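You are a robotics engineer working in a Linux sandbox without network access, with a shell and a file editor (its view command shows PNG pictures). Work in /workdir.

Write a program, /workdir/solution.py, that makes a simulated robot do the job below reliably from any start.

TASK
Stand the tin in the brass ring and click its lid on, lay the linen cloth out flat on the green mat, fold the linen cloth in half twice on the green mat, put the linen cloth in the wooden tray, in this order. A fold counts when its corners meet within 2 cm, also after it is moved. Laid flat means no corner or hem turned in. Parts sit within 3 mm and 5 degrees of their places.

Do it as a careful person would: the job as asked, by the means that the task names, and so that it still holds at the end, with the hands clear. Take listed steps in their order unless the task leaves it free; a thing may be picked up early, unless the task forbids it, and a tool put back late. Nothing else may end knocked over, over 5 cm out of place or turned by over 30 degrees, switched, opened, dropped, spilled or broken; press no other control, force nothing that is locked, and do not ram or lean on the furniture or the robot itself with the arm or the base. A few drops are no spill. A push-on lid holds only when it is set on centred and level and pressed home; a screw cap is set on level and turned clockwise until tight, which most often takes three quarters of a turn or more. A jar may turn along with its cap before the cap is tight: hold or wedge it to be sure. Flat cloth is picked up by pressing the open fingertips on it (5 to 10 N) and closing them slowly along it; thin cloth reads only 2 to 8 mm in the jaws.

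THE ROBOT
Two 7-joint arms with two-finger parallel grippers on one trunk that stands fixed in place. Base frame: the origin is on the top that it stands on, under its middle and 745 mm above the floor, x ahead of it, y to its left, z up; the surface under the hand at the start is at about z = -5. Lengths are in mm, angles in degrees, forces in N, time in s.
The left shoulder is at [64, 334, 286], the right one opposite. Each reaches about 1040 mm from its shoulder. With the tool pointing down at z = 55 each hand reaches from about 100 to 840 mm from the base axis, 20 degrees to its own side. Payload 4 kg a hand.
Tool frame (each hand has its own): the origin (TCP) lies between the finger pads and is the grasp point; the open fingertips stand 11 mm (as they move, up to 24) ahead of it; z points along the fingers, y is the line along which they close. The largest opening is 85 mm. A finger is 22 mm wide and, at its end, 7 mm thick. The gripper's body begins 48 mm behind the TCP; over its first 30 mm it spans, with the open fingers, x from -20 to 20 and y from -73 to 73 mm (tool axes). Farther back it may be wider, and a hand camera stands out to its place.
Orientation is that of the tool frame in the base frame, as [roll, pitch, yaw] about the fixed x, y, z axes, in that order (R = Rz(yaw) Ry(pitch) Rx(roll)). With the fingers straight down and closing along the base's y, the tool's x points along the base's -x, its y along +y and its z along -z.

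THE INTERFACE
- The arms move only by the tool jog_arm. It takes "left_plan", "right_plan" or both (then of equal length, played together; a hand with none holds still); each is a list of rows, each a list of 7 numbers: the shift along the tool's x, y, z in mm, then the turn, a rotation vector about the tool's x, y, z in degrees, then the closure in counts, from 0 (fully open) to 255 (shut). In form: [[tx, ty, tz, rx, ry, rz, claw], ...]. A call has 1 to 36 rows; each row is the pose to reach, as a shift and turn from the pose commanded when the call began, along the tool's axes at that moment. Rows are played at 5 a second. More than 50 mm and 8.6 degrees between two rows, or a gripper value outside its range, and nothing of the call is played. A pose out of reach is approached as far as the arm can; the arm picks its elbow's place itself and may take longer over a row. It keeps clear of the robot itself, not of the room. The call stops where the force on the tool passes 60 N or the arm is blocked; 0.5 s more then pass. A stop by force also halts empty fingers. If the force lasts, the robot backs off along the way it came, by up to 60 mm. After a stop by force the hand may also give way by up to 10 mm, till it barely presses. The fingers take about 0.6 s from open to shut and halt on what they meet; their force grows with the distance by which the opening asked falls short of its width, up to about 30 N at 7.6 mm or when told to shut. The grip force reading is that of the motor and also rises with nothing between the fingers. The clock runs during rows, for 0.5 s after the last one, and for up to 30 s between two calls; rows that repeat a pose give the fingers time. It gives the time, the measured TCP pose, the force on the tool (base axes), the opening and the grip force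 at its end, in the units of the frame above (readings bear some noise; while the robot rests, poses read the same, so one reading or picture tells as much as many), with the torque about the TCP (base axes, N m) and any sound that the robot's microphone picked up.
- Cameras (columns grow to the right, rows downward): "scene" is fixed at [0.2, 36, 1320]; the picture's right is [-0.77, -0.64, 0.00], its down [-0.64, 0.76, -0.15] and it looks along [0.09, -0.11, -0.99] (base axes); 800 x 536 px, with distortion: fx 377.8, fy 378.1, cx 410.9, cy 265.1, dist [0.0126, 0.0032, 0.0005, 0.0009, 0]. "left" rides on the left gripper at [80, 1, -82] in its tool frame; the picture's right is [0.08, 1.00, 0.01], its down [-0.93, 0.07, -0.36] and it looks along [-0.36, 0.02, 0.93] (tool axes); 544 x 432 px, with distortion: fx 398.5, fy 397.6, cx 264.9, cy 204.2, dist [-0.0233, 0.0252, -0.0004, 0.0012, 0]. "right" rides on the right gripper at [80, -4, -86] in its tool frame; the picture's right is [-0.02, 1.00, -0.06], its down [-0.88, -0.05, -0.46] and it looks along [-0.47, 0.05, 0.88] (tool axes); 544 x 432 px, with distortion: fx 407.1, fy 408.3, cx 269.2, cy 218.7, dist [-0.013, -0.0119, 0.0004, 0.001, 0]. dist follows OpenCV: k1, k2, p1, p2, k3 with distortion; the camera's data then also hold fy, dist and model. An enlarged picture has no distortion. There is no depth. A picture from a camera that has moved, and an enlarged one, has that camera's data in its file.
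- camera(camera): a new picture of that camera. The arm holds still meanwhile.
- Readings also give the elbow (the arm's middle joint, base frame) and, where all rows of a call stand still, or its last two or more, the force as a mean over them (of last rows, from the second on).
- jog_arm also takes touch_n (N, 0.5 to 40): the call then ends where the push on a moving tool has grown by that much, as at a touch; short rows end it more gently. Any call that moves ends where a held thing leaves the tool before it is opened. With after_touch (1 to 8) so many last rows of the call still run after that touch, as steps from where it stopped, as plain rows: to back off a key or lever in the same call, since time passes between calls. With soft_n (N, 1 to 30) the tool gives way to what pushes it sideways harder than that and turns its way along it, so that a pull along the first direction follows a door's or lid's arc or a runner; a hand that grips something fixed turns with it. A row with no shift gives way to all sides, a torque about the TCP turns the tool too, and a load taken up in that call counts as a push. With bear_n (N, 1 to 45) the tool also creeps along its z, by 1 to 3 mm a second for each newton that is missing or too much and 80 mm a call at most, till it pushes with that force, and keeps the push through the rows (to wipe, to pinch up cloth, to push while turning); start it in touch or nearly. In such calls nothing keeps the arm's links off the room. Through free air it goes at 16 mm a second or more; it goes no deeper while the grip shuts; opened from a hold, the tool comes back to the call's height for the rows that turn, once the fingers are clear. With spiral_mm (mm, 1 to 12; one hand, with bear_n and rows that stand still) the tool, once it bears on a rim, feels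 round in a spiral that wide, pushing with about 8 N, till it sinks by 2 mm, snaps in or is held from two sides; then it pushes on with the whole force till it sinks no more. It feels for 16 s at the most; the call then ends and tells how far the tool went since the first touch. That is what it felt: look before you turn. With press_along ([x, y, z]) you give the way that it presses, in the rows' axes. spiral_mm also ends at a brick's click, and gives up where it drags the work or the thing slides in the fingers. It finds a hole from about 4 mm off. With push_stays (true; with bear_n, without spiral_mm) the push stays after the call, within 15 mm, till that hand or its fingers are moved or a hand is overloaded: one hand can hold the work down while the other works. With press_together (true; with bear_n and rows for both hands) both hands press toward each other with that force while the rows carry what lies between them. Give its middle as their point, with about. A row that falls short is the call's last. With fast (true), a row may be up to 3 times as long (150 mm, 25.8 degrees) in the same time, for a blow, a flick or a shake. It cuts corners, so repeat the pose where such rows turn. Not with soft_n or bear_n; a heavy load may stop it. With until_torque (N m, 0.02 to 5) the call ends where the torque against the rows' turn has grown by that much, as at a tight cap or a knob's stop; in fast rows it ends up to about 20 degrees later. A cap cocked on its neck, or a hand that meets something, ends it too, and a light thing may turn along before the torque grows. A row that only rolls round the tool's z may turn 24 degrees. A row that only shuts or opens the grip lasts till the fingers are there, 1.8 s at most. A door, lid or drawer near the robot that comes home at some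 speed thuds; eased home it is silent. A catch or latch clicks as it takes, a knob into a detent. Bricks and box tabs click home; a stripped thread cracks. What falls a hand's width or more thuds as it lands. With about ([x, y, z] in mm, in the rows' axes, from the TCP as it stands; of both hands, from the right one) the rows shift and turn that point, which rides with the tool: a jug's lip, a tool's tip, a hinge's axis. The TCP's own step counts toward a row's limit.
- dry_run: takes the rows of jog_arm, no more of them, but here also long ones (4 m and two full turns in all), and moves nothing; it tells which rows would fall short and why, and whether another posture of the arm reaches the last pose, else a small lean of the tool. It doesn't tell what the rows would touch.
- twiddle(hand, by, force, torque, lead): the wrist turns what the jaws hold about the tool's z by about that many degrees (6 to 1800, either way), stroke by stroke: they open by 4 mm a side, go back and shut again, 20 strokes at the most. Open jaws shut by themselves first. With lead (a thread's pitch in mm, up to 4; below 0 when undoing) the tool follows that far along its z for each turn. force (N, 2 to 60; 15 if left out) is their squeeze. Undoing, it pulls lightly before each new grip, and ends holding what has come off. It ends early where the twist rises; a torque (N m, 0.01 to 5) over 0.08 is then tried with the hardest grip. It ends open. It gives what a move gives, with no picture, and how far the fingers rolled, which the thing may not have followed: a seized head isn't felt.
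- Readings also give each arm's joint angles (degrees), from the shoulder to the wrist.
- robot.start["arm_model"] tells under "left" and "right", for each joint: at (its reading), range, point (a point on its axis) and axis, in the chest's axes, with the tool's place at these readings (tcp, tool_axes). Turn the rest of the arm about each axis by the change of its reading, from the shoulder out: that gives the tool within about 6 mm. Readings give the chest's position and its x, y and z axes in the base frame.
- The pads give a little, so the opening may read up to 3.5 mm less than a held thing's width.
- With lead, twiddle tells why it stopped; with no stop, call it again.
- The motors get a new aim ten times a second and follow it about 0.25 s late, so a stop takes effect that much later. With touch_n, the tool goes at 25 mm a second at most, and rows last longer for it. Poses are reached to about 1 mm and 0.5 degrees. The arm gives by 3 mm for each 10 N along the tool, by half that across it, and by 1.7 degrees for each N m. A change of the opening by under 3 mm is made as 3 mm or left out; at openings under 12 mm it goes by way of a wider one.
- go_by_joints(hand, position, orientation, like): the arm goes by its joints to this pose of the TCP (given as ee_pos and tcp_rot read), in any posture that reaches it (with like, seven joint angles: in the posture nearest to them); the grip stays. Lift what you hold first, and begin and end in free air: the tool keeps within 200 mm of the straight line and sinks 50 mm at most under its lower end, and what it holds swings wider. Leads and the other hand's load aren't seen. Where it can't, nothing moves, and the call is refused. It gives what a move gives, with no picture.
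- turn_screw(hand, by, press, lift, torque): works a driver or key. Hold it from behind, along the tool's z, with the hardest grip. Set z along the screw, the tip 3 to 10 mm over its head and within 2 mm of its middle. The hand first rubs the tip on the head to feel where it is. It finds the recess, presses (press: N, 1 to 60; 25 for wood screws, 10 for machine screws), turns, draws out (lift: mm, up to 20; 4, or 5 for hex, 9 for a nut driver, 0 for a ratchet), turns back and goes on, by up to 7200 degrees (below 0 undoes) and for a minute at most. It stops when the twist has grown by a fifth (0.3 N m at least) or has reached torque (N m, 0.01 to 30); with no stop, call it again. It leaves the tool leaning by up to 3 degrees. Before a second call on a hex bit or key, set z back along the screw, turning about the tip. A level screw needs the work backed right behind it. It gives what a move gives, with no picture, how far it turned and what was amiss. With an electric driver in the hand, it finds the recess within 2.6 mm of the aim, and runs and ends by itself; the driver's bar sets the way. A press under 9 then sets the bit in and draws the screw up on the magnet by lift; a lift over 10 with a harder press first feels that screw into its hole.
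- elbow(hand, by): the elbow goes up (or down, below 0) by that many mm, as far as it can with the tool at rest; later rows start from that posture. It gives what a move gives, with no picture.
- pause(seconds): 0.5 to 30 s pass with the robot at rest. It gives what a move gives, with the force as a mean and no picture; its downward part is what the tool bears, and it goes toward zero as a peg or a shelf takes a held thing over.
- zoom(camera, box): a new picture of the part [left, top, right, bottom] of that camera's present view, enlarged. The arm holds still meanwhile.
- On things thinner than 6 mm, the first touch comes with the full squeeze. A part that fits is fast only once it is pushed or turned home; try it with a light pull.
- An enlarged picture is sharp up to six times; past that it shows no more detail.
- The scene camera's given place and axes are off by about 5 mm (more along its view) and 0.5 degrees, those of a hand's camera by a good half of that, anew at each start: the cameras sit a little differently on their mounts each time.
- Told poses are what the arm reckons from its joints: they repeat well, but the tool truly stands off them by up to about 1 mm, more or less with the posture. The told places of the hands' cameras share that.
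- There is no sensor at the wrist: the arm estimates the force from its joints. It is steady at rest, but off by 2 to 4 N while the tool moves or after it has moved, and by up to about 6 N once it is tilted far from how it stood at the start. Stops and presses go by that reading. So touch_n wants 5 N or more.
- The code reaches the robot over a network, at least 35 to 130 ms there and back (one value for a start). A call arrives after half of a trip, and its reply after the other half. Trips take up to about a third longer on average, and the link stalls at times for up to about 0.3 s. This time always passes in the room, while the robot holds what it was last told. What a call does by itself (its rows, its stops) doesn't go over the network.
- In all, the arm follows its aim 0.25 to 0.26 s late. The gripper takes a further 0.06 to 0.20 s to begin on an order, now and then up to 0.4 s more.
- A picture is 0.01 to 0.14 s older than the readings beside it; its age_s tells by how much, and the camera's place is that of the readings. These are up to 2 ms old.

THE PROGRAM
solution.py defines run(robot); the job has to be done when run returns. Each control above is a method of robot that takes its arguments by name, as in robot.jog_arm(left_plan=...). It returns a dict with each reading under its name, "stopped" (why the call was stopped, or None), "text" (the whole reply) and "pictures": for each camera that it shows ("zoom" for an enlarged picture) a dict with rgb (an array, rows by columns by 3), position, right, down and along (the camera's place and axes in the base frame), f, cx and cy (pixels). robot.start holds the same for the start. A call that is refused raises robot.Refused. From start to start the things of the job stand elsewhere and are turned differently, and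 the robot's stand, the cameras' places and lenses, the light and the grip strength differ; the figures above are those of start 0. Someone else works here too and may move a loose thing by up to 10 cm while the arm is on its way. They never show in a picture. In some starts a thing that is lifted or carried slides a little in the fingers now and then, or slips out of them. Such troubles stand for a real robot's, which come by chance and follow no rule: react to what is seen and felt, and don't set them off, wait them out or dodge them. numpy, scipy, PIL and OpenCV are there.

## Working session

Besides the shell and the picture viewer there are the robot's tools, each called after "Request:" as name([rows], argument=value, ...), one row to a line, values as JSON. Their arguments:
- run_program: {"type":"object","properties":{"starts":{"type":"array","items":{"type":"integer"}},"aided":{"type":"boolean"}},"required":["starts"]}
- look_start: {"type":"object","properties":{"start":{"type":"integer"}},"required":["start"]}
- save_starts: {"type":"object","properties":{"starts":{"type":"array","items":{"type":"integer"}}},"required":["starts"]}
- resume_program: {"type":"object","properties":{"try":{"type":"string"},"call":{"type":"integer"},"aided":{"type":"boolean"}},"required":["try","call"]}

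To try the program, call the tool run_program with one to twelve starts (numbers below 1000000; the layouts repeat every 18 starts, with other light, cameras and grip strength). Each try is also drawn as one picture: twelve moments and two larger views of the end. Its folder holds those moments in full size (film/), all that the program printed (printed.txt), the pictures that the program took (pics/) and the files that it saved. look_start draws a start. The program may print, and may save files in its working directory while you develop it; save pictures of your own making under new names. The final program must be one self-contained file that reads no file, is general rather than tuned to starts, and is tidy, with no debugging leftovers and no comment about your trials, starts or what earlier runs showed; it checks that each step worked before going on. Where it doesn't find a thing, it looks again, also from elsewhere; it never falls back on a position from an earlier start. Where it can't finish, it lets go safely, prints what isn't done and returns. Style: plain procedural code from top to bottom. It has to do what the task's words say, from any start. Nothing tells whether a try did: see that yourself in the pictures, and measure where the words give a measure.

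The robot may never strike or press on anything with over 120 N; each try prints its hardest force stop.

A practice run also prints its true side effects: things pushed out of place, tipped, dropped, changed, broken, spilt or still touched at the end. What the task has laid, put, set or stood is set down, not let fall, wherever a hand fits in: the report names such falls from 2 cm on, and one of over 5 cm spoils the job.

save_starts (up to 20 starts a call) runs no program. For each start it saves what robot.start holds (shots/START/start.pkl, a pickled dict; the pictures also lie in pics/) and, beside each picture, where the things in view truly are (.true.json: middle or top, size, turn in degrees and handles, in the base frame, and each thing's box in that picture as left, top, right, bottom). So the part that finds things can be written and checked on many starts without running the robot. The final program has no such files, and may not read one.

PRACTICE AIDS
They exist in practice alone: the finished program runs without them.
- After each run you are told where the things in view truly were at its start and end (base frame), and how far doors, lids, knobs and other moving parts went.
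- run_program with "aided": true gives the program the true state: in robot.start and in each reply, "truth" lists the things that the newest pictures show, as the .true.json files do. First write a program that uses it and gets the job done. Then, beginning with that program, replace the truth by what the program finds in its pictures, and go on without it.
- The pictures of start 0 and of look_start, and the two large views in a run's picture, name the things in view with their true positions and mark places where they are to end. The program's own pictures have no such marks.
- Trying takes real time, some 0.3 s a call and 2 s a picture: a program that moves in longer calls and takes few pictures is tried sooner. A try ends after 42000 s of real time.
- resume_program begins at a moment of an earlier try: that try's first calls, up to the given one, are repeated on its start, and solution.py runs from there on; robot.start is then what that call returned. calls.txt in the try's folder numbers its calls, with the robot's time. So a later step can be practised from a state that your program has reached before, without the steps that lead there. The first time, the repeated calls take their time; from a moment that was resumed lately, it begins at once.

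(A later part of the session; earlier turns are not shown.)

```bash
cd /workdir; cat src/a_core.py src/d_clothsee.py
```

```text
"""Stand the tin in the ring and click its lid on, spread the cloth, fold it twice and lay it in the tray.

A pose is an array [x, y, z, yaw, lean x, lean y, claw] in the base frame. The lean is the way and the
angle by which the fingers point off the vertical; the jaws close across the direction of the yaw.
On the table, `u` runs along the mat away from the tray and `v` across it toward its free front edge.
"""
from contextlib import suppress
from itertools import permutations, product

import cv2
import numpy as np
from scipy import ndimage
from scipy.optimize import least_squares
from scipy.signal import find_peaks
from scipy.spatial.transform import Rotation

HANDS = ('left', 'right')
FOOT = {'left': np.array([60., 330.]), 'right': np.array([60., -330.])}
SHOULDER_Z, UPPER_ARM, FOREARM, WRIST_TO_TCP = 286., 421., 314.5, 309.5

S = {}  # what is known at present about the robot and the table


class GiveUp(Exception):
    """A step could not be brought to its end."""


class Mishap(Exception):
    """The cloth slipped or came to lie badly, so that the work on it has to begin again."""


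# ---------------------------------------------------------------- geometry

def length(v):
    return float(np.linalg.norm(v))


def unit(v):
    return np.asarray(v, float) / (length(v) + 1e-12)


def heading(v):
    return float(np.degrees(np.arctan2(v[1], v[0])))


def way(angle):
    return np.stack([np.cos(np.radians(angle)), np.sin(np.radians(angle))], -1)


def wrap(angle, period=360.):
    return (angle + period / 2) % period - period / 2


def cross(a, b):
    return a[..., 0] * b[..., 1] - a[..., 1] * b[..., 0]


def lifted(xy, z):
    xy = np.asarray(xy, float)
    return np.concatenate([xy, np.full(xy.shape[:-1] + (1,), z)], -1)


def spot(along, out):
    """The point that lies `along` the mat and `out` beyond its front edge."""
    return S['u'] * along + S['v'] * (S['front'] + out)


def tool_axes(q):
    turn = Rotation.from_rotvec([q[5], -q[4], 0], degrees=True) * Rotation.from_euler('z', q[3], degrees=True)
    return turn.as_matrix() @ np.diag([-1., 1., -1.])


def yaw_and_lean(axes):
    z = axes[:, 2]
    lean = unit(z[:2]) * np.degrees(np.arctan2(length(z[:2]), -z[2]))
    upright = Rotation.from_rotvec([lean[1], -lean[0], 0], degrees=True).as_matrix().T @ axes
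    return heading(-upright[:, 0]), lean


def claw(opening):
    return float(np.clip((85 - opening) * 3, 0, 255))


def tip_ahead(opening):
    """How far the fingertips stand ahead of the TCP."""
    return float(np.interp(opening, [0, 20, 35, 50, 70, 85], [23.9, 23.7, 22.6, 20.6, 16.3, 11]))


def tip_pose(xy, height, yaw, opening, lean=(0, 0)):
    """The pose with the fingertips round xy and their lowest edge at this height over the mat."""
    q = np.array([0, 0, 0, yaw, *lean, claw(opening)], float)
    axes = tool_axes(q)
    z = S['z0'] + height + 11 * abs(axes[2, 0]) + (opening / 2 + 7) * abs(axes[2, 1])
    q[:3] = lifted(xy, z) - axes[:, 2] * tip_ahead(opening)
    return q


def tip_place(q):
    return (q[:3] + tool_axes(q)[:, 2] * tip_ahead(85 - q[6] / 3))[:2]


def wrist(q):
    return q[:3] - WRIST_TO_TCP * tool_axes(q)[:, 2]


def middle_yaw(hand, xy):
    """The yaw at which the last joint is in the middle of its range."""
    return heading(np.asarray(xy[:2]) - FOOT[hand]) + 180


def posture(hand, q):
    """The joint angles for a pose with the elbow straight up, or None if it is out of reach."""
    w = wrist(q) - lifted(FOOT[hand], SHOULDER_Z)
    a, b, d = UPPER_ARM, FOREARM, length(w)
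    if not a - b < d < a + b:
        return None
    elbow = 180 - np.degrees(np.arccos((a * a + b * b - d * d) / (2 * a * b)))
    shoulder = np.degrees(np.arctan2(length(w[:2]), w[2]) - np.arccos((a * a + d * d - b * b) / (2 * a * d)))
    forearm = Rotation.from_euler('ZY', [heading(w), shoulder + elbow], degrees=True)
    rest = forearm.inv() * Rotation.from_matrix(tool_axes(q) @ np.diag([-1, -1, 1]))
    j5, j6, j7 = rest.as_euler('ZYZ', degrees=True)
    side = -1 if hand == 'left' else 1
    return np.array([side * heading(w), shoulder, 0, elbow, -side * j5, j6, -side * j7])


def in_reach(hand, q):
    j = posture(hand, q)
    return (j is not None and j[1] > -20 and 18 < j[3] < 142 and 8 < j[5] < 113 and abs(j[4]) < 150
            and abs(j[6]) < 168 and abs(q[3] - middle_yaw(hand, wrist(q))) < 185)


def hold_pose(hand, xy, height, yaw, opening=0, lean=(0, 0)):
    """Like tip_pose, leaning toward the arm's foot or away from it as far as the reach asks."""
    outward = unit(xy - FOOT[hand])
    for slant in sorted(range(-25, 41), key=abs):
        q = tip_pose(xy, height, yaw, opening, lean + outward * slant)
        joints = posture(hand, q)
        if joints is not None and 24 < joints[3] < 140 and joints[5] < 111:
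            break
    return q


def raised(hand, q, height=115):
    """A pose within reach that has the fingertips straight above those of q."""
    return hold_pose(hand, tip_place(q), height, q[3], 85 - q[6] / 3, q[4:6])


# ---------------------------------------------------------------- moving the arms

def pose(hand):
    """The measured pose, with the yaw unwound by the last joint and the claw as last ordered."""
    reply = S['reply']
    place = np.array(reply[hand + '_ee_pos'], float)
    axes = Rotation.from_euler('xyz', reply[hand + '_tcp_rot'], degrees=True).as_matrix()
    yaw, lean = yaw_and_lean(axes)
    joints = reply[hand + '_joint angles']
    wound = (joints[6] + wrap(joints[4]) * np.cos(np.radians(joints[5]))) * (1 if hand == 'left' else -1)
    guess = middle_yaw(hand, place - WRIST_TO_TCP * axes[:, 2]) - wound
    return np.array([*place, guess + wrap(yaw - guess), *lean, S['claw'][hand]])


def opening(hand):
    return S['reply'][hand + '_width']


def changed(q, xy=None, height=None, rise=0, opening=None):
    """A copy of a pose, or of a hand's present pose, with some of its parts changed."""
    q = pose(q) if isinstance(q, str) else q.copy()
    if xy is not None:
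        q[:2] = xy
    if height is not None:
        q[2] = S['z0'] + height
    if opening is not None:
        q[6] = claw(opening)
    q[2] += rise
    return q


def play(paths, **options):
    """Play a list of poses for one hand or both, a pose a row. Returns why it stopped early, or None."""
    count = max(map(len, paths.values()))
    begin = {hand: changed(hand, rise=-S['pressed'][hand]) for hand in paths}
    for first in range(0, count, 36):
        plans = {}
        for hand, path in paths.items():
            part = [path[min(k, len(path) - 1)] for k in range(first, min(count, first + 36))]
            back = tool_axes(begin[hand]).T
            plans[hand + '_plan'] = [
                np.r_[back @ (q - begin[hand])[:3],
                      Rotation.from_matrix(back @ tool_axes(q)).as_rotvec(degrees=True),
                      np.clip(q[6], 0, 255)].tolist() for q in part]
            begin[hand] = part[-1]
            S['claw'][hand] = part[-1][6]
        S['reply'] = S['robot'].jog_arm(**plans, **options)
        log_reply()
        stopped = S['reply']['stopped']
        S['heard'] += str(S['reply'].get('heard', ''))
        for hand in paths:
            short = pose(hand)[2] - begin[hand][2]
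            S['pressed'][hand] = short if .4 < short < 15 and not stopped and 'bear_n' not in options else 0
        if stopped:
            return stopped
    return None


def in_step(targets, step, turn):
    """Rows through the way points, such that the hands pass their way points together."""
    now = {hand: changed(hand, rise=-S['pressed'][hand]) for hand in targets[0]}
    paths = {hand: [] for hand in now}
    for target in targets:
        shifts = {hand: target[hand] - now[hand] for hand in now}
        rows = max(max(length(d[:3]) / step, (abs(d[3]) + length(d[4:6])) / turn) for d in shifts.values())
        rows = int(rows) + 1
        for hand in now:
            paths[hand] += [now[hand] + shifts[hand] * (k + 1) / rows for k in range(rows)]
        now = target
    return paths


def move(hand, *points, step=35, **options):
    return play(in_step([{hand: q} for q in points], step, 7), **options)


def carry(targets, step=30):
    """Move through way points ({hand: pose} each) with rounded corners and gentle starts and stops."""
    paths = in_step(targets, step, 7)
    for hand, path in paths.items():
        padded = np.array([changed(hand, rise=-S['pressed'][hand])] * 4 + path + [path[-1]] * 4)
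        paths[hand] = [padded[k:k + 5].mean(0) for k in range(len(padded) - 4)]
    if play(paths):
        raise Mishap('a move with the cloth was stopped')


def rise(hand):
    for _ in range(2):
        if pose(hand)[2] < S['z0'] + 115:
            move(hand, raised(hand, pose(hand)))


def jump(hand, q):
    """Take an empty hand through free air to a pose, in the arm's standard posture."""
    joints = posture(hand, q)
    if joints is None:
        raise GiveUp('a pose is out of the %s arm\'s reach' % hand)
    if abs(joints[4]) > 100:
        joints[4:] = wrap(joints[4] + 180), -joints[5], wrap(joints[6] + 180)
    rise(hand)
    angles = Rotation.from_matrix(tool_axes(q)).as_euler('xyz', degrees=True)
    try:
        S['reply'] = S['robot'].go_by_joints(hand=hand, position=q[:3].tolist(), orientation=angles.tolist(),
                                             like=joints.tolist())
        log_reply()
    except S['robot'].Refused:
        log('   refused', hand, q.round(), sys.exc_info()[1])
        move(hand, q)
    if abs(S['claw'][hand] - q[6]) > 1:
        play({hand: [np.r_[pose(hand)[:6], q[6]]]})


def touch_down(hand, q, beyond=8, force=5):
    """Go down onto the pose, and a little beyond it, until something is felt."""
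    return move(hand, changed(q, rise=-beyond), step=2, touch_n=force) is not None


def park(hand):
    xy = np.array([450., 400.]) if hand == 'left' else FOOT[hand] + way(heading(-S['u']) + 25) * 470
    middle = middle_yaw(hand, xy)
    if length(pose(hand)[:2] - xy) > 30:
        jump(hand, np.array([*xy, 230, np.clip(pose(hand)[3], middle - 90, middle + 90), 0, 0, 0]))


# ---------------------------------------------------------------- seeing the cloth

def circle(middle, radius, z):
    return lifted(np.asarray(middle) + radius * way(np.arange(0, 360, 20)), z)


def open_mat(view):
    """The cells of a plan view in which nothing but the mat or the cloth can show."""
    z0, picture = S['z0'], view['picture']
    free = covered(view, [spot(along, out) for along in (S['end'], S['far end']) for out in (0, S['back'] - S['front'])])
    tray = corners_of(*S['tray'])
    hiding = [[lifted(tray, z0), lifted(tray, z0 + TRAY_RIM + 2)],
              [circle([0, 0], 58, z0), circle([-60, 0], 58, z0), circle([10, 0], 62, z0 + 90), circle([-30, 0], 40, 350)]]
    hiding += [[circle(foot, 76, z0), circle(foot, 62, 330)] for foot in FOOT.values()]
    for body in hiding:
        free &= ~covered(view, shadow(picture, np.vstack(body), z0))
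    return grown(free & view['seen'], -4)


def find_stripes(picture, middle, contrast):
    """Points on the cloth's blue stripes, wherever it lies, or None."""
    view = plan_view(picture, middle, 400, S['z0'] + 12)
    blue = blur(view['colour'][..., 2] - view['colour'][..., 0], 1)
    light = view['colour'][..., 2]
    thin = cv2.morphologyEx(blue, cv2.MORPH_TOPHAT, cv2.getStructuringElement(cv2.MORPH_ELLIPSE, (13, 13)))
    dark = cv2.morphologyEx(view['colour'][..., 0], cv2.MORPH_BLACKHAT, np.ones((13, 13)))
    stripes = grown(view['seen'], -8) & (np.minimum(thin, dark) > contrast) & (light > np.median(light[view['seen']]) + .05)
    stripes &= cv2.morphologyEx(light, cv2.MORPH_BLACKHAT, np.ones((13, 13))) < 2 * thin
    density = blur(stripes, 35)
    if density.max() < .02:
        return None
    labels = ndimage.label(grown(stripes & (blur(stripes, 5) > .12), 22))[0]
    return view['grid'][stripes & (labels == np.argmax(np.bincount(labels[stripes])[1:]) + 1)]


def mat_view(picture, earlier=None):
    """A plan view of the place of work. A further picture only fills in what the earlier view did not show."""
    view = plan_view(picture, spot(S['work'], -175), 400, S['z0'] + 2)
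    view['free'] = open_mat(view)
    if earlier is not None:
        cast = np.median((earlier['colour'] - view['colour'])[earlier['free'] & view['free']], axis=0)
        view['colour'] = np.where(earlier['free'][..., None], earlier['colour'], view['colour'] + cast)
        view.update(picture=earlier['picture'], seen=view['seen'] | earlier['seen'], free=view['free'] | earlier['free'])
    return view


def find_cloth(view):
    """The cloth's shape where it lies on the open mat, or None."""
    free = view['free']
    green = blur(view['colour'] @ GREEN, .6)
    top = np.percentile(green[free], 90)
    values, cut = np.clip(green[free], top - .45, top), top - .12
    for _ in range(8):
        if not (values < cut).any():
            return None
        cut = (np.median(values[values < cut]) + np.median(values[values >= cut])) / 2
    pale = grown(grown(free & (green < cut), -2), 2)
    core = largest(grown(pale, -7))
    if core.sum() < 3000:
        return None
    mask = ndimage.binary_fill_holes(largest(pale & grown(core, 30)))
    red = view['colour'][..., 0]
    if np.median(red[mask & ~grown(mask, -9)]) - np.median(red[free & grown(mask, 9) & ~mask]) < .2:
        return None
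    edge = outline(view, mask)
    blue = blur(view['colour'][..., 2] - view['colour'][..., 0], 1.2)
    slope = (cv2.Sobel(blue, cv2.CV_32F, 1, 0) + 1j * cv2.Sobel(blue, cv2.CV_32F, 0, 1)) * grown(mask, -4)
    cloth = dict(view, mask=mask, edge=edge, hidden=~grown(free, -3)[cells(view, edge)],
                 middle=view['grid'][mask].mean(0), stripes=-slope ** 2)
    stripes = (blur(cloth['stripes'].real, 10) + 1j * blur(cloth['stripes'].imag, 10))[cells(view, edge)]
    along = (np.roll(edge, -10, 0) - np.roll(edge, 10, 0)) @ [1, 1j]
    cloth['with the weave'] = np.exp(-(wrap(np.degrees(np.angle(along) - np.angle(stripes) / 2), 90) / 12) ** 2 / 2)
    cloth['tips'] = find_tips(cloth)
    return cloth


def find_cloth_in_bay(picture):
    """The cloth's outline against the wood of the tray's large bay, or None."""
    middle, angle, size = S['bay']
    view = plan_view(picture, middle, 170, S['z0'] + TRAY_FLOOR + 3)
    bay, blue = covered(view, corners_of(middle, angle, size + 4)) & view['seen'], view['colour'][..., 2]
    wood, linen = np.percentile(blue[bay], [12, 60])
    if linen - wood < .4:
        return None
    edge = outline(view, grown(grown(bay & (blue > .35 * wood + .65 * linen), -2), 2))
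    return dict(view, edge=edge, hidden=~grown(bay, -2)[cells(view, edge)])


def fit_line(points):
    """A line through points: its middle, its direction and the points' mean distance from it."""
    middle = points.mean(0)
    _, spread, axes = np.linalg.svd(points - middle, full_matrices=False)
    return middle, axes[0] * np.sign(axes[0] @ (points[-1] - points[0]) + 1e-9), spread[1] / np.sqrt(len(points))


def crossing(first, second):
    return first[0] + first[1] * cross(second[0] - first[0], second[1]) / (cross(first[1], second[1]) + 1e-9)


def stripe_order(cloth, part):
    """How far the stripes in a part of the cloth all run the same way (0 to 1)."""
    return abs(cloth['stripes'][part].sum()) / (np.abs(cloth['stripes'][part]).sum() + 1e-9)


def find_tips(cloth):
    """The points of the outline, each with a measure of how much it looks like one of the cloth's own corners."""
    edge, count = cloth['edge'], len(cloth['edge'])

    def bend(near, far):
        before, after = np.roll(edge, near, 0) - np.roll(edge, far, 0), np.roll(edge, -far, 0) - np.roll(edge, -near, 0)
        return np.degrees(np.arctan2(cross(before, after), (before * after).sum(1)))

    tips = []
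    for i in np.flatnonzero((bend(0, 9) == ndimage.maximum_filter1d(bend(0, 9), 25, mode='wrap')) & (bend(3, 16) > 35)):
        if cloth['hidden'][(i + np.arange(-8, 9)) % count].any():
            continue
        sides = [fit_line(edge[(i + sign * np.arange(4, 34)) % count]) for sign in (1, -1)]
        angle = max((heading(sides[1][1]) - heading(sides[0][1]) + 60) % 360 - 60, 0)
        inner = edge[i] + way(heading(sides[0][1]) + angle / 2) * 12
        near = covered(cloth, circle(inner, 30, 0)[:, :2])
        order, weave = stripe_order(cloth, near), np.degrees(np.angle(cloth['stripes'][near].sum())) / 2
        skew = max(abs(wrap(heading(side[1]) - weave, 90)) for side in sides)
        blunt = length(crossing(*sides) - edge[i])
        faults = [(angle - 90) / 18, skew / 14, max(side[2] for side in sides) / 1.3, max(blunt - 2, 0) / 2.5, (1 - order) / .35]
        tips.append(dict(index=i, at=edge[i], corner=float(np.exp(-np.square(faults).sum() / 2))))
    return tips


def four_sides(cloth):
    """The quadrangle that fits the outline: its corners, and how far the outline strays from its sides and each corner."""
    edge = cloth['edge']
    angle = cv2.minAreaRect(np.float32(edge))[2]
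    ends = [np.argmax(edge @ way(angle + 45 + 90 * k)) for k in range(4)]
    runs = [edge[(a + np.arange(max((b - a) % len(edge), 20))) % len(edge)][6:-6] for a, b in zip(ends, np.roll(ends, -1))]
    lines = [fit_line(run) for run in runs]
    corners = np.array([crossing(lines[k - 1], lines[k]) for k in range(4)])
    wavy = max(np.abs(cross(run - line[0], line[1])).max() for run, line in zip(runs, lines))
    blunt = ((corners - edge[ends]) * way(angle + 45 + 90 * np.arange(4))).sum(1)
    return corners, wavy, blunt


def tips_of(cloth, corners):
    """The points of the outline that stand out farthest toward these corners."""
    return np.array([cloth['edge'][np.argmax(cloth['edge'] @ (corner - corners.mean(0)))] for corner in corners])


def side_lengths(corners):
    return np.linalg.norm(np.roll(corners, -1, 0) - corners, axis=1)


def hem_beyond(picture, point, outward, width):
    """How far beyond a point the cloth ends, going by the step in the blue light, in which its stripes hardly show."""
    along, out = np.linspace(-width / 2, width / 2, 25)[:, None, None], np.arange(-22, 22, .5)
    colour, seen = sample(picture, point + along * way(heading(outward) + 90) + out[:, None] * outward, S['z0'] + 2)
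    return out[(ndimage.gaussian_filter1d(np.exp(colour[..., 2]), 3, axis=1, order=1) * seen).sum(0).argmin()]


def stripe_end(stripes, row):
    """The row and column at which a stripe, followed toward the first column, fades or jogs aside onto a lower layer."""
    track, level = [], []
    for column in range(70, -1, -1):
        first = max(round(row) - 4, 0)
        near = stripes[first:first + 9, column]
        row = first + np.average(np.arange(len(near)), weights=np.maximum(near - .4 * near.max(), 1e-9))
        track.append(row)
        level.append(near.max())
        if column < 50 and (abs(row - track[-5] - (track[-5] - track[-17]) / 3) > 1.5
                            or level[-1] < .45 * np.median(level[-16:-4])):
            break
    return np.mean(track[-9:-4]), column


def top_layer_short(cloth, corners):
    """How far the top layer ends short of the first of these corners, going by where its nearest stripes run and end."""
    sides, ticks = np.array([unit(corners[k] - corners[0]) for k in (1, 3)]), np.arange(125.)
    colour, _ = sample(cloth['picture'], corners[0] + np.stack(np.meshgrid(ticks, ticks), -1) @ sides, cloth['z'])
    blue = blur(colour[..., 2] - 1.5 * colour[..., 0], 1)
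    blue = max(blue, blue.T, key=lambda image: np.abs(np.diff(image[20:, 20:], axis=0)).sum())
    stripes = ndimage.white_tophat(blue, (13, 1))
    profile, spacing = stripes[:, 46:54].mean(1), S['side'] / 11.6
    rows = 10 + find_peaks(profile[10:], height=.3 * np.percentile(profile[12:], 96), distance=15)[0][:3]
    if len(rows) < 2:
        return spacing
    rows, ends = np.transpose([stripe_end(stripes, row) for row in rows])
    log('NOTE', 'stripes', rows, ends)
    return length(np.maximum([np.median(ends) - 1, (rows[0] - 12) % spacing - 12, 3 * (rows[1] - rows[0] - spacing)], 0))


def front_corner_height(cloth):
    """How high the flat cloth's front corners stand at most, from how they shift between views from left and right."""
    tips = tips_of(cloth, four_sides(cloth)[0])
    front = tips[np.argsort(tips @ S['v'])[2:]] - S['v'] * 5
    log_tag('slant')
    shots = [look_at(front.mean(0) - S['v'] * 5, 300, lean=S['u'] * slant) for slant in (30, -30)]
    heights = []
    for xy in front:
        outward = unit(xy - front.mean(0))
        shifts = [hem_beyond(shot, xy, outward, 4) for shot in shots]
        slopes = [(xy - shot['position'][:2]) @ outward / (shot['position'][2] - S['z0']) for shot in shots]
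        heights.append((shifts[0] - shifts[1]) / (slopes[0] - slopes[1]))
    log('NOTE', 'heights', np.array(heights), log_heights(front))
    return max(heights)


def look_at_cloth(aim, height):
    """The cloth on the mat as seen from above, or None. If a part of it is out of view, look there too."""
    park('left')
    log_tag('cloth')
    cloth = None
    for _ in range(3):
        cloth = find_cloth(mat_view(look_at(aim, height), cloth))
        if cloth is None:
            break
        unseen = ~grown(cloth['seen'], -9)[cells(cloth, cloth['edge'])]
        if not unseen.any():
            break
        aim = aim + unit(cloth['edge'][unseen].mean(0) - aim) * 80
    log_cloth(cloth)
    return cloth
```

```bash
cd /workdir; grep -n -i -E "pinch|down|MISHAP" runs/090_start215/log.txt | head -70
```

```text
84:down r t 219.3 rt 159 call 94 [335.0, -304.0, 22.3, 208.1, 0.3, 0.4, 129.0] F [-1.4, 0.1, 3.2] w 42.8 0.6 J [4, 32, -1, 139, 1, 9, 22]
85:pinch r t 227.0 rt 182 call 95 [335.6, -303.9, 23.6, 208.1, 0.1, 0.2, 255.0] F [-1.4, 0.3, 4.3] w 2.4 4.4 J [4, 32, -1, 138, 1, 10, 22]
90:down l t 266.5 rt 239 call 109 [458.7, 30.4, 22.2, 279.7, -0.1, -0.1, 129.0] F [1.5, 1.0, 3.4] w 42.0 0.4 J [38, 46, 1, 95, -2, 39, -135]
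91:down r t 266.5 rt 239 call 109 [471.7, -151.9, 23.1, 249.2, 0.0, 0.1, 129.0] F [-3.3, 0.6, 3.9] w 42.4 0.2 J [22, 42, -1, 106, 1, 32, 45]
92:pinch l t 274.1 rt 264 call 110 [459.7, 30.3, 23.7, 279.8, -0.0, -0.0, 255.0] F [3.1, 0.0, 3.0] w 7.6 29.5 J [38, 46, 2, 95, -2, 39, -135]
93:pinch r t 274.1 rt 264 call 110 [471.1, -151.7, 25.9, 249.6, 0.0, -0.0, 255.0] F [-2.2, 0.4, 3.8] w 9.9 32.7 J [22, 42, -1, 106, 2, 32, 45]
100:down l t 326.3 rt 374 call 133 [409.1, 142.8, 23.2, 118.1, -0.0, 0.2, 129.0] F [0.9, 0.2, -0.3] w 42.0 0.1 J [28, 38, 0, 116, 0, 26, 34]
101:down r t 326.3 rt 374 call 133 [550.5, -114.1, 24.4, 118.4, 0.0, -0.2, 129.0] F [0.3, 0.6, 2.4] w 42.4 0.0 J [25, 49, 2, 87, -1, 44, -84]
102:pinch l t 329.5 rt 379 call 134 [408.7, 142.8, 24.3, 118.1, -0.1, 0.2, 255.0] F [1.1, 1.5, 1.0] w 0.0 27.2 J [28, 38, 0, 116, 0, 26, 34]
103:pinch r t 329.5 rt 379 call 134 [551.1, -114.3, 27.1, 118.3, 0.1, -0.2, 255.0] F [-1.3, -0.5, -0.4] w 0.0 27.1 J [25, 49, 2, 87, -1, 44, -84]
104:MISHAP the fingers got no cloth
105:put down l t 332.9 rt 386 call 135 [409.1, 142.8, 22.4, 118.1, -0.0, 0.2, 129.0] F [1.3, 0.6, 1.1] w 42.0 0.1 J [28, 38, 0, 116, 0, 26, 33]
106:put down r t 332.9 rt 386 call 135 [550.2, -114.9, 25.0, 118.3, 0.0, -0.2, 129.0] F [-1.5, 1.7, 1.7] w 42.0 0.0 J [25, 49, 2, 87, -2, 44, -84]
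111:down l t 359.6 rt 416 call 149 [410.6, 141.2, 24.2, 118.6, -0.0, 0.1, 129.0] F [1.1, -0.9, 0.5] w 42.4 0.1 J [28, 38, 0, 116, 1, 26, 33]
112:down r t 359.6 rt 416 call 149 [550.2, -115.1, 24.7, 118.0, -0.1, 0.2, 129.0] F [-2.8, -1.6, 0.6] w 42.4 0.0 J [24, 49, 1, 87, -1, 44, -84]
113:pinch l t 362.8 rt 421 call 150 [410.7, 141.6, 26.5, 118.5, -0.1, -0.3, 255.0] F [-0.4, 1.4, 0.4] w 0.0 27.2 J [27, 38, -1, 116, 0, 26, 33]
114:pinch r t 362.8 rt 421 call 150 [550.0, -114.6, 28.3, 118.0, -0.1, 0.2, 255.0] F [-2.2, 0.6, -1.6] w 0.0 27.7 J [24, 49, 1, 87, -1, 44, -85]
115:MISHAP the fingers got no cloth
116:put down l t 366.2 rt 426 call 151 [410.0, 141.1, 24.1, 118.6, 0.2, 0.1, 129.0] F [-1.1, -1.3, -0.3] w 42.0 0.1 J [28, 38, 0, 116, 1, 26, 32]
117:put down r t 366.2 rt 426 call 151 [549.9, -114.8, 25.9, 118.1, -0.1, 0.2, 129.0] F [-1.6, 0.4, -0.2] w 42.0 0.1 J [24, 49, 1, 87, -1, 44, -85]
122:down l t 392.5 rt 449 call 165 [410.9, 141.7, 24.1, 118.2, -0.1, -0.3, 129.0] F [1.1, -0.1, 0.7] w 42.4 0.1 J [28, 38, 0, 116, 0, 26, 34]
123:down r t 392.5 rt 449 call 165 [550.5, -113.9, 26.0, 118.3, -0.2, -0.1, 129.0] F [-0.9, -1.5, 0.5] w 41.6 0.1 J [25, 49, 2, 87, -2, 44, -84]
124:pinch l t 395.5 rt 454 call 166 [410.6, 142.6, 26.2, 117.7, 0.0, -0.2, 255.0] F [1.4, 0.1, -0.4] w 0.0 25.2 J [28, 38, 0, 116, 0, 26, 34]
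125:pinch r t 395.5 rt 454 call 166 [550.5, -113.9, 30.4, 118.2, -0.1, -0.0, 255.0] F [-1.5, -2.3, -1.6] w 0.0 26.8 J [25, 49, 2, 87, -2, 45, -84]
126:MISHAP the fingers got no cloth
127:put down l t 398.7 rt 459 call 167 [410.9, 141.6, 23.9, 118.2, 0.0, -0.2, 129.0] F [3.5, 1.6, -0.1] w 42.0 0.1 J [28, 38, 0, 116, 0, 26, 34]
128:put down r t 398.7 rt 459 call 167 [550.7, -114.2, 27.9, 118.2, -0.1, -0.0, 129.0] F [-1.3, -0.4, -0.1] w 42.0 0.1 J [25, 49, 2, 87, -2, 44, -84]
133:down l t 428.2 rt 485 call 181 [421.7, 132.1, 24.7, 71.4, 0.2, 0.2, 129.0] F [1.0, -0.7, 1.4] w 42.4 0.0 J [28, 39, -1, 113, 2, 28, 78]
134:down r t 428.2 rt 485 call 181 [351.4, -139.8, 26.0, 71.2, -0.0, -0.1, 129.0] F [-1.7, 0.2, 2.2] w 41.6 0.2 J [34, 35, 2, 125, -3, 20, -138]
135:pinch l t 445.2 rt 529 call 182 [421.8, 132.1, 27.9, 71.4, 0.3, 0.1, 255.0] F [0.8, -1.4, -1.4] w 0.0 24.2 J [28, 39, -1, 113, 2, 28, 78]
136:pinch r t 445.2 rt 529 call 182 [350.8, -140.8, 30.4, 71.2, -0.2, 0.2, 255.0] F [-2.8, 1.0, -1.1] w 3.6 6.7 J [34, 34, 2, 125, -4, 21, -138]
137:MISHAP the fingers got no cloth
138:put down l t 448.4 rt 536 call 183 [421.0, 131.7, 25.7, 71.3, 0.2, 0.0, 129.0] F [0.7, 0.0, 0.3] w 42.0 0.1 J [28, 39, -1, 113, 2, 28, 78]
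139:put down r t 448.4 rt 536 call 183 [351.6, -139.4, 28.3, 71.2, 0.2, 0.0, 129.0] F [-1.5, -0.6, 1.8] w 41.6 0.1 J [34, 34, 1, 125, -1, 20, -141]
145:down r t 477.7 rt 557 call 194 [552.0, -102.0, 26.0, 332.8, 0.0, 0.0, 129.0] F [-3.2, 0.1, 1.4] w 42.4 0.0 J [24, 50, -2, 85, 2, 45, 127]
146:pinch r t 480.1 rt 561 call 195 [551.7, -102.0, 30.5, 332.8, 0.0, 0.0, 255.0] F [-2.8, 0.1, -2.1] w 0.0 27.0 J [24, 49, -2, 85, 2, 45, 127]
147:MISHAP the fingers got no cloth
148:put down l t 483.5 rt 566 call 196 [450.0, 400.4, 233.1, 100.0, -0.0, 0.2, 0.0] F [1.6, -2.0, -1.1] w 85.3 0.2 J [-10, 16, 1, 102, 0, 62, 90]
149:put down r t 483.5 rt 566 call 196 [552.4, -102.1, 27.9, 332.8, 0.0, 0.1, 129.0] F [-0.9, 0.9, 1.3] w 42.0 0.0 J [24, 50, -2, 85, 2, 45, 127]
154:down l t 511.6 rt 587 call 207 [403.5, 136.2, 25.3, 120.8, 0.2, -0.2, 129.0] F [1.9, 1.0, 0.2] w 42.0 0.0 J [29, 38, 0, 117, 0, 25, 30]
155:down r t 511.6 rt 587 call 207 [554.6, -117.3, 26.4, 120.6, -0.1, 0.0, 129.0] F [-1.9, 0.0, 0.3] w 41.6 0.0 J [24, 49, 1, 86, -1, 45, -82]
156:pinch l t 514.6 rt 594 call 208 [404.0, 136.5, 28.9, 120.7, 0.1, 0.3, 255.0] F [2.0, -1.4, -0.5] w 0.0 26.0 J [30, 37, 0, 116, 0, 26, 30]
157:pinch r t 514.6 rt 594 call 208 [554.3, -117.5, 30.7, 120.6, 0.3, 0.1, 255.0] F [-2.4, 0.8, 0.0] w 0.0 27.4 J [24, 48, 1, 87, -1, 44, -82]
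158:MISHAP the fingers got no cloth
159:put down l t 517.0 rt 600 call 209 [403.4, 136.2, 26.2, 120.8, 0.2, -0.3, 129.0] F [0.4, -0.8, 0.6] w 42.0 0.0 J [29, 38, 0, 117, 0, 25, 30]
160:put down r t 517.0 rt 600 call 209 [554.7, -116.5, 28.6, 120.6, -0.2, -0.0, 129.0] F [-1.1, -0.7, 2.3] w 42.0 0.1 J [24, 49, 1, 86, -1, 45, -82]
165:down l t 543.2 rt 621 call 223 [402.5, 136.3, 25.7, 120.4, -0.1, 0.1, 129.0] F [1.9, 0.6, 1.0] w 42.0 0.0 J [29, 38, 0, 116, 1, 26, 30]
166:down r t 543.2 rt 621 call 223 [553.4, -119.2, 25.2, 120.5, -0.1, 0.2, 129.0] F [-0.9, 0.2, 2.0] w 42.4 0.0 J [23, 49, 0, 87, 0, 44, -82]
167:pinch l t 546.3 rt 627 call 224 [402.5, 135.6, 29.0, 120.4, 0.0, -0.4, 255.0] F [1.3, 0.0, 0.5] w 0.0 25.5 J [28, 37, -1, 117, 0, 26, 30]
168:pinch r t 546.3 rt 627 call 224 [554.0, -119.0, 29.6, 120.5, -0.1, 0.2, 255.0] F [-2.2, 0.5, -0.4] w 0.0 27.2 J [23, 49, 0, 87, 0, 44, -82]
169:MISHAP the fingers got no cloth
170:put down l t 548.7 rt 630 call 225 [402.6, 136.5, 26.5, 120.3, -0.1, 0.6, 129.0] F [0.8, 0.0, -0.4] w 41.6 0.1 J [30, 38, 0, 116, 1, 26, 29]
171:put down r t 548.7 rt 630 call 225 [553.3, -119.3, 26.8, 120.5, -0.0, 0.2, 129.0] F [-1.7, -1.3, 0.9] w 41.6 0.0 J [23, 49, 0, 87, 0, 44, -82]
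176:down l t 575.8 rt 653 call 239 [403.7, 136.3, 25.9, 120.2, 0.0, -0.2, 129.0] F [2.2, 0.3, 1.5] w 42.0 0.2 J [29, 38, 0, 116, 0, 26, 31]
177:down r t 575.8 rt 653 call 239 [555.5, -117.2, 26.2, 120.7, 0.0, 0.1, 129.0] F [-1.8, -0.1, 1.6] w 41.6 0.0 J [23, 49, -1, 86, 1, 44, -83]
178:pinch l t 578.5 rt 657 call 240 [403.9, 136.4, 29.4, 120.2, 0.0, -0.2, 255.0] F [2.3, -0.1, 0.9] w 0.0 25.9 J [29, 37, 0, 116, 0, 26, 31]
179:pinch r t 578.5 rt 657 call 240 [555.4, -117.4, 30.7, 120.7, 0.0, 0.1, 255.0] F [-0.6, 0.5, 0.0] w 0.0 25.2 J [23, 49, -1, 86, 1, 45, -83]
180:MISHAP the fingers got no cloth
181:put down l t 580.9 rt 661 call 241 [403.3, 136.4, 27.1, 120.2, -0.0, -0.1, 129.0] F [0.6, -0.1, 0.3] w 41.6 0.1 J [29, 38, 0, 116, 0, 26, 31]
182:put down r t 580.9 rt 661 call 241 [555.4, -117.2, 28.6, 120.3, 0.1, 0.2, 129.0] F [-2.0, -0.4, -1.6] w 42.0 0.0 J [23, 49, -1, 86, 0, 44, -83]
187:down l t 610.0 rt 688 call 255 [413.9, 126.1, 26.3, 77.0, -0.0, 0.0, 129.0] F [2.6, -1.2, 1.9] w 41.6 0.1 J [30, 39, 0, 114, 0, 28, 73]
188:down r t 610.0 rt 688 call 255 [367.7, -153.4, 26.1, 76.8, 0.1, -0.0, 129.0] F [-2.7, -1.1, 1.9] w 41.6 0.0 J [31, 35, 2, 124, -2, 21, -130]
189:pinch l t 617.3 rt 709 call 256 [413.7, 126.2, 30.2, 77.0, -0.0, 0.0, 255.0] F [1.1, -0.9, -0.2] w 0.0 27.1 J [30, 38, 0, 114, 0, 28, 73]
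190:pinch r t 617.3 rt 709 call 256 [367.7, -153.0, 31.1, 76.8, 0.1, 0.2, 255.0] F [-2.0, -0.6, 1.6] w 3.2 6.5 J [31, 34, 2, 124, -2, 21, -130]
191:MISHAP the fingers got no cloth
192:put down l t 619.7 rt 716 call 257 [413.8, 126.2, 27.9, 77.0, -0.0, 0.0, 129.0] F [0.7, -0.3, 0.5] w 42.0 0.1 J [30, 38, 0, 114, 0, 28, 73]
193:put down r t 619.7 rt 716 call 257 [367.6, -153.6, 28.5, 76.7, 0.1, 0.1, 129.0] F [-0.4, -0.9, 0.8] w 42.0 0.1 J [31, 35, 2, 124, -3, 21, -130]
199:down r t 643.8 rt 732 call 268 [409.7, 127.0, 26.4, 268.3, -0.0, -0.2, 129.0] F [-1.2, 0.5, 0.9] w 41.6 0.1 J [52, 53, -2, 77, 2, 50, 34]
200:pinch r t 646.8 rt 735 call 269 [409.4, 127.1, 32.0, 268.3, -0.0, -0.2, 255.0] F [-2.7, -0.1, -0.6] w 0.0 27.1 J [51, 53, -2, 77, 2, 51, 34]
201:MISHAP the fingers got no cloth
```

```bash
cd /workdir; sed -n 1,112p runs/090_start215/log.txt | cut -c1-250
```

```text
mat 102.0 600.44 -357.91 7.8
  snap 1  call 10 t 22.6
    round ring 0.33
  snap 2  call 12 t 24.6
    round ring 0.26
    round lid 0.49
  snap 3  call 14 t 28.4
    round ring 0.36
    round lid 0.5
  snap 4  call 16 t 35.8
    round ring 0.31
    round lid 0.02
  snap 5  call 18 t 40.4
    round ring 0.37
    round lid 0.5
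  snap 6  call 20 t 42.9
    round ring 0.29
    round lid 0.54
calibration 9 [1.47, -2.02, -4.55, -0.02, -0.28, 0.11] [552.5, -443.2, 24.2, 529.6, -265.8, 25.8] [-0.1, 0.1, -0.0, 0.2, 0.3, -0.2, 0.0, -0.2, -0.1, 0.2, -0.3, -0.1, 0.0, 0.1, 0.2, -0.1, 0.0, -0.1]
  snap 7  call 22 t 53.5
    round ring 0.35
    tray 0.16 [558.0, -339.0] 97.5 [282.0, 217.0] 0.64 39
bay [553.6, -303.7] 97.5 [197.6, 204.0] {'name': 'wooden tray', 'top': [553.0, -303.0, 2.0], 'size': [200.0, 206.0], 'yaw': 97.0}
  snap 8  call 24 t 57.3
  snap 9  call 26 t 60.4
mat 102.25 607.0 -383.56 7.8
  snap 10  call 28 t 62.7
    round tin 0.56
  snap 11  call 30 t 65.5
    round tin 0.54
  at tin [530.3, -347.1] 24.7
    TRUE wax tin {'centre': [530.0, -347.0, 16.0], 'size': [51.0, 51.0, 29.0], 'yaw': 97.0, 'tilt': 0, 'foot_top_z': [2.0, 30.0]}
    TRUE tin lid {'centre': [529.0, -266.0, 8.0], 'size': [53.0, 53.0, 11.0], 'yaw': 97.0, 'tilt': 0, 'foot_top_z': [2.0, 13.0]}
  snap 12  call 32 t 67.3
    round ring 0.25
  at ring [552.5, -443.2] 28.5
    TRUE wax tin {'centre': [530.0, -347.0, 16.0], 'size': [51.0, 51.0, 29.0], 'yaw': 97.0, 'tilt': 0, 'foot_top_z': [2.0, 30.0]}
    TRUE tin lid {'centre': [529.0, -266.0, 8.0], 'size': [53.0, 53.0, 11.0], 'yaw': 97.0, 'tilt': 0, 'foot_top_z': [2.0, 13.0]}
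  snap 13  call 34 t 69.8
    round lid 0.56
take tin 65.4 97.5 97.5 0
  snap 14  call 37 t 77.2
    round tin 0.55
gripped -5.9 r t 87.1 rt 63 call 40 [530.4, -347.3, 37.5, 97.2, 0.2, 0.1, 142.8] F [-1.5, -0.5, -2.2] w 51.2 33.1 J [-1, 42, 2, 101, -2, 37, -78]
touched -8.3 r t 96.7 rt 70 call 43 [552.1, -443.5, 41.2, 97.6, -0.0, -0.0, 142.8] F [-1.7, -1.0, -0.1] w 51.2 33.9 J [-12, 45, 3, 94, -3, 42, -67]
  snap 15  call 48 t 107.1
    round tin 0.59
  at tin [552.3, -442.6] 24.4
    TRUE wax tin {'centre': [552.0, -442.0, 16.0], 'size': [51.0, 51.0, 29.0], 'yaw': 98.0, 'tilt': 0, 'foot_top_z': [2.0, 30.0]}
    TRUE tin lid {'centre': [529.0, -266.0, 8.0], 'size': [53.0, 53.0, 11.0], 'yaw': 97.0, 'tilt': 0, 'foot_top_z': [2.0, 13.0]}
  snap 16  call 50 t 109.8
    round lid 0.55
  snap 17  call 52 t 112.8
    round lid 0.6
  at lid [529.4, -265.8] 26.5
    TRUE wax tin {'centre': [552.0, -442.0, 16.0], 'size': [51.0, 51.0, 29.0], 'yaw': 98.0, 'tilt': 0, 'foot_top_z': [2.0, 30.0]}
    TRUE tin lid {'centre': [529.0, -266.0, 8.0], 'size': [53.0, 53.0, 11.0], 'yaw': 97.0, 'tilt': 0, 'foot_top_z': [2.0, 13.0]}
take lid 69.0 97.5 97.5 0
  snap 18  call 55 t 120.1
    round lid 0.56
gripped -6.0 r t 129.5 rt 92 call 58 [529.1, -265.3, 23.5, 97.9, 0.4, -0.2, 132.0] F [-1.4, -0.2, 0.3] w 52.8 33.7 J [8, 44, 0, 101, 0, 35, -90]
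touched -8.6 r t 142.7 rt 104 call 62 [552.4, -443.0, 47.6, 97.2, -0.2, 0.1, 132.0] F [-1.7, 0.7, 2.2] w 52.8 33.9 J [-13, 44, 0, 93, 0, 43, -70]
  snap 19  call 67 t 153.2
    round lid 0.53
  snap 20  call 69 t 156.0
    round lid on the tin 0.5
  at lid on the tin [552.2, -443.2] 26.38
    TRUE wax tin {'centre': [552.0, -444.0, 16.0], 'size': [51.0, 51.0, 29.0], 'yaw': 98.0, 'tilt': 0, 'foot_top_z': [2.0, 30.0]}
    TRUE tin lid {'centre': [552.0, -443.0, 29.0], 'size': [53.0, 53.0, 11.0], 'yaw': 97.0, 'tilt': 0, 'foot_top_z': [23.0, 34.0]}
pressed -11.9 r t 170.9 rt 123 call 74 [553.0, -443.7, 57.7, 97.5, 0.2, -0.1, 255.0] F [-5.7, 0.9, 14.0] w 0.0 24.0 J [-12, 43, 2, 93, -2, 44, -68]
   ! 173.1 {'heard': 'snap'}
pressed -13.2 r t 173.1 rt 125 call 75 [553.5, -443.7, 56.4, 97.5, 0.3, -0.1, 255.0] F [-10.2, 1.5, 30.3] w 0.0 23.5 J [-12, 43, 2, 93, -2, 43, -68]
  snap 21  call 79 t 180.9
    round lid on the tin 0.47
    tray 0.16 [558.0, -339.0] 97.5 [283.0, 217.0] 0.65 39
bay [553.7, -302.8] 97.5 [197.8, 204.0] {'name': 'wooden tray', 'top': [553.0, -303.0, 2.0], 'size': [200.0, 206.0], 'yaw': 97.0}
WORK -104.43
NOTE edge 10
  snap 22 cloth call 88 t 207.3
CLOTH 0.29 top 49 [[-321, -405, -11], [-258, -312, 1], [-245, -555, -11], [-370, -535, -11]]
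  snap 23 heap call 90 t 209.9
fetch [334.9, -304.3] [235.7, -357.4]
    TRUE linen cloth {'centre': [250.0, -366.0, 13.0], 'top_z': 57.0, 'own_corners': [[288.0, -373.0, -3.0], [365.0, -292.0, 9.0], [125.0, -330.0, -3.0], [171.0, -448.0, -3.0]], 'lies_open': 0.29}
down r t 219.3 rt 159 call 94 [335.0, -304.0, 22.3, 208.1, 0.3, 0.4, 129.0] F [-1.4, 0.1, 3.2] w 42.8 0.6 J [4, 32, -1, 139, 1, 9, 22]
pinch r t 227.0 rt 182 call 95 [335.6, -303.9, 23.6, 208.1, 0.1, 0.2, 255.0] F [-1.4, 0.3, 4.3] w 2.4 4.4 J [4, 32, -1, 138, 1, 10, 22]
  snap 24 cloth call 102 t 244.3
CLOTH 0.31 top 66 [[47, -173, 5], [-176, -139, 2], [17, -160, -11], [147, -263, -11]]
   seen [172.0, 308.0, 78.0, 230.0] skew -201 -127 wavy 32.0 blunt 83.5 hidden 0 [[23, -121], [224, -301], [-144, -258], [-169, -162]]
pair 1.08 0.29 [53, -124] [-179, -135] 0.47 0.0 2.79 0.0 -30.0
down l t 266.5 rt 239 call 109 [458.7, 30.4, 22.2, 279.7, -0.1, -0.1, 129.0] F [1.5, 1.0, 3.4] w 42.0 0.4 J [38, 46, 1, 95, -2, 39, -135]
down r t 266.5 rt 239 call 109 [471.7, -151.9, 23.1, 249.2, 0.0, 0.1, 129.0] F [-3.3, 0.6, 3.9] w 42.4 0.2 J [22, 42, -1, 106, 1, 32, 45]
pinch l t 274.1 rt 264 call 110 [459.7, 30.3, 23.7, 279.8, -0.0, -0.0, 255.0] F [3.1, 0.0, 3.0] w 7.6 29.5 J [38, 46, 2, 95, -2, 39, -135]
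pinch r t 274.1 rt 264 call 110 [471.1, -151.7, 25.9, 249.6, 0.0, -0.0, 255.0] F [-2.2, 0.4, 3.8] w 9.9 32.7 J [22, 42, -1, 106, 2, 32, 45]
pulls [-1.5, 2.4, 3.0, 2.6, 1.9, 1.9, 6.3, 8.5]
span 219.45 g
  snap 25 cloth call 126 t 306.7
CLOTH 0.61 top 35 [[110, -250, 10], [-131, -306, -9], [-133, -63, -10], [176, -151, -11]]
   seen [179.0, 274.0, 240.0, 327.0] skew -19 -20 wavy 16.3 blunt 15.5 hidden 0 [[184, -144], [118, -338], [-145, -320], [-148, -50]]
pair 4.24 3.71 [177, -150] [-136, -61] 0.75 0.63 -15.85 0.0 0.0
down l t 326.3 rt 374 call 133 [409.1, 142.8, 23.2, 118.1, -0.0, 0.2, 129.0] F [0.9, 0.2, -0.3] w 42.0 0.1 J [28, 38, 0, 116, 0, 26, 34]
down r t 326.3 rt 374 call 133 [550.5, -114.1, 24.4, 118.4, 0.0, -0.2, 129.0] F [0.3, 0.6, 2.4] w 42.4 0.0 J [25, 49, 2, 87, -1, 44, -84]
pinch l t 329.5 rt 379 call 134 [408.7, 142.8, 24.3, 118.1, -0.1, 0.2, 255.0] F [1.1, 1.5, 1.0] w 0.0 27.2 J [28, 38, 0, 116, 0, 26, 34]
pinch r t 329.5 rt 379 call 134 [551.1, -114.3, 27.1, 118.3, 0.1, -0.2, 255.0] F [-1.3, -0.5, -0.4] w 0.0 27.1 J [25, 49, 2, 87, -1, 44, -84]
MISHAP the fingers got no cloth
put down l t 332.9 rt 386 call 135 [409.1, 142.8, 22.4, 118.1, -0.0, 0.2, 129.0] F [1.3, 0.6, 1.1] w 42.0 0.1 J [28, 38, 0, 116, 0, 26, 33]
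put down r t 332.9 rt 386 call 135 [550.2, -114.9, 25.0, 118.3, 0.0, -0.2, 129.0] F [-1.5, 1.7, 1.7] w 42.0 0.0 J [25, 49, 2, 87, -2, 44, -84]
  snap 26 cloth call 142 t 344.4
CLOTH 0.61 top 35 [[110, -250, 9], [-131, -307, -9], [-134, -62, -11], [176, -151, -11]]
   seen [179.0, 273.0, 242.0, 326.0] skew -19 -20 wavy 15.5 blunt 15.4 hidden 0 [[185, -145], [119, -338], [-145, -320], [-149, -50]]
pair 2.8 2.26 [177, -149] [-136, -60] 0.63 0.67 -15.95 0.0 0.0
down l t 359.6 rt 416 call 149 [410.6, 141.2, 24.2, 118.6, -0.0, 0.1, 129.0] F [1.1, -0.9, 0.5] w 42.4 0.1 J [28, 38, 0, 116, 1, 26, 33]
down r t 359.6 rt 416 call 149 [550.2, -115.1, 24.7, 118.0, -0.1, 0.2, 129.0] F [-2.8, -1.6, 0.6] w 42.4 0.0 J [24, 49, 1, 87, -1, 44, -84]
```

```bash
cd /workdir; grep -E "^down r" runs/090_start215/log.txt | awk '{print $4, $9,$10,$11, $19}' | tr '\n' ';' ; echo; ls runs/090_start215 | head; sed -n 128,152p runs/090_start215/calls.txt | cut -c1-300
```

```text
219.3 [335.0, -304.0, 22.3, 3.2];266.5 [471.7, -151.9, 23.1, 3.9];326.3 [550.5, -114.1, 24.4, 2.4];359.6 [550.2, -115.1, 24.7, 0.6];392.5 [550.5, -113.9, 26.0, 0.5];428.2 [351.4, -139.8, 26.0, 2.2];477.7 [552.0, -102.0, 26.0, 1.4];511.6 [554.6, -117.3, 26.4, 0.3];543.2 [553.4, -119.2, 25.2, 2.0];575.8 [555.5, -117.2, 26.2, 1.6];610.0 [367.7, -153.4, 26.1, 1.9];643.8 [409.7, 127.0, 26.4, 0.9];673.8 [560.2, -115.1, 26.0, 1.4];706.1 [559.9, -114.3, 25.3, 2.2];738.7 [561.6, -113.2, 24.2, 1.7];773.2 [373.8, -150.6, 22.9, 0.8];806.8 [569.1, -91.6, 23.6, 1.7];842.7 [574.1, -104.1, 24.3, 0.6];874.4 [576.4, -104.3, 22.9, 0.1];909.4 [396.4, -160.0, 24.0, 1.6];963.1 [576.2, -103.9, 23.4, 3.4];1032.6 [575.3, -103.1, 23.2, 2.7];1066.0 [575.5, -102.4, 23.7, 1.4];1099.8 [575.4, -102.7, 23.5, 1.7];1139.2 [391.4, -160.9, 24.2, 2.4];1222.1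 [575.8, -103.2, 24.3, 0.6];1253.7 [575.3, -102.2, 24.3, 0.4];1300.8 [575.4, -103.7, 24.9, 1.4];1340.7 [390.8, -159.7, 25.2, 1.7];1424.5 [576.7, -104.1, 25.2, 1.4];1456.7 [576.6, -104.0, 25.1, 0.8];1488.9 [576.4, -103.5, 25.6, -0.1];1525.5 [283.8, 33.1, 26.0, 1.3];1604.8 [568.2, -103.4, 26.0, 2.1];1637.2 [568.5, -105.9, 25.7, 1.1];1668.7 [569.2, -104.6, 26.2, 2.1];1705.6 [281.9, 34.1, 27.1, 1.7];1739.3 [405.8, 134.2, 26.7, 2.2];1770.5 [565.3, -104.3, 27.8, 1.5];1802.8 [565.6, -104.3, 28.6, 1.5];1836.3 [565.5, -103.5, 28.2, 0.3];1872.6 [278.5, 35.1, 28.5, 1.1];1946.4 [564.4, -102.7, 28.0, 1.1];1978.3 [562.6, -103.4, 28.3, 0.9];2011.4 [562.8, -103.5, 28.0, 0.6];2049.5 [273.8, 33.5, 27.8, 0.5];2076.6 [393.0, 147.2, 29.5, 0.6];2105.1 [561.4, -102.6, 28.3, 1.1];2136.9 [562.0, -102.9, 28.0, 1.0];2170.5 [561.8, -102.9, 29.2, 0.4];2206.9 [274.2, 34.7, 28.7, 1.5];2272.9 [558.7, -101.5, 29.2, 0.7];2304.2 [558.4, -100.2, 30.0, 1.7];2336.5 [558.3, -101.5, 29.6, 0.9];2373.0 [268.3, 35.9, 30.7, 0.4];2407.4 [555.8, -82.0, 29.7, 2.0];2441.3 [558.1, -100.0, 30.5, 0.9];2474.5 [557.8, -101.5, 30.2, 1.4];2506.3 [558.9, -101.6, 29.9, 0.9];2540.3 [370.3, -150.1, 31.2, 2.5];2640.5 [491.1, -110.6, 31.8, 1.0];2690.3 [523.2, 44.6, 32.5, 2.1];2757.1 [515.6, -114.4, 33.1, 0.4];2814.4 [346.6, -172.6, 33.3, 1.1];2878.7 [393.1, -141.2, 32.9, -1.1];2947.1 [357.0, -203.2, 33.0, 0.2];2988.6 [353.4, -201.5, 33.9, 0.3];3039.6 [351.5, -201.7, 36.2, 0.8];3085.9 [351.2, -200.4, 35.3, 2.8];3120.7 [526.9, -175.2, 34.6, 2.8];3155.2 [526.7, -175.6, 21.9, -0.9];3247.9 [534.7, -172.2, 21.4, 1.3];3288.3 [372.5, -211.2, 21.7, 2.7];3324.2 [368.2, -213.1, 21.4, 1.5];3385.1 [485.2, -144.7, 22.2, 1.5];3466.2 [474.4, -152.4, 23.5, 0.5];3506.2 [502.2, -147.1, 23.8, 2.0];3571.2 [494.8, -73.2, 22.7, -0.2];3613.3 [494.3, -77.8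, 22.8, 1.9];3652.8 [335.4, -187.2, 23.8, 2.2];3692.0 [499.2, -79.5, 24.7, 0.1];3725.3 [500.9, -83.0, 24.9, 0.3];3761.7 [342.8, -190.6, 24.4, 2.2];3814.4 [343.2, -203.4, 24.4, 3.0];3862.9 [346.9, -195.2, 25.9, 0.6];3893.1 [501.3, -83.4, 25.9, 0.8];3926.0 [501.3, -84.1, 25.1, 0.3];3963.6 [340.7, -194.5, 25.6, 1.1];4034.7 [482.4, -120.1, 26.0, 2.2];4135.1 [521.4, -131.8, 24.4, -0.7];4172.2 [543.5, 44.2, 24.1, 1.1];4249.9 [492.6, -118.0, 25.5, 0.1];4302.6 [342.0, -171.2, 26.7, 0.4];
calls.txt
film
film.png
log.txt
pics
printed.txt
snap01.pkl
snap02.pkl
snap03.pkl
snap04.pkl
128 311.6 s jog_arm
129 318.6 s go_by_joints
130 319.9 s jog_arm
131 321.5 s jog_arm
132 323.9 s jog_arm
133 326.3 s jog_arm
134 329.5 s jog_arm
135 332.9 s jog_arm
136 334.3 s jog_arm
137 337.0 s go_by_joints
138 338.3 s jog_arm
139 339.9 s jog_arm
140 343.1 s go_by_joints
141 344.4 s jog_arm
142 344.5 s camera
143 347.9 s go_by_joints
144 349.2 s jog_arm
145 351.9 s go_by_joints
146 353.2 s jog_arm
147 354.9 s jog_arm
148 357.2 s jog_arm
149 359.6 s jog_arm
150 362.8 s jog_arm
151 366.2 s jog_arm
152 367.6 s jog_arm
```

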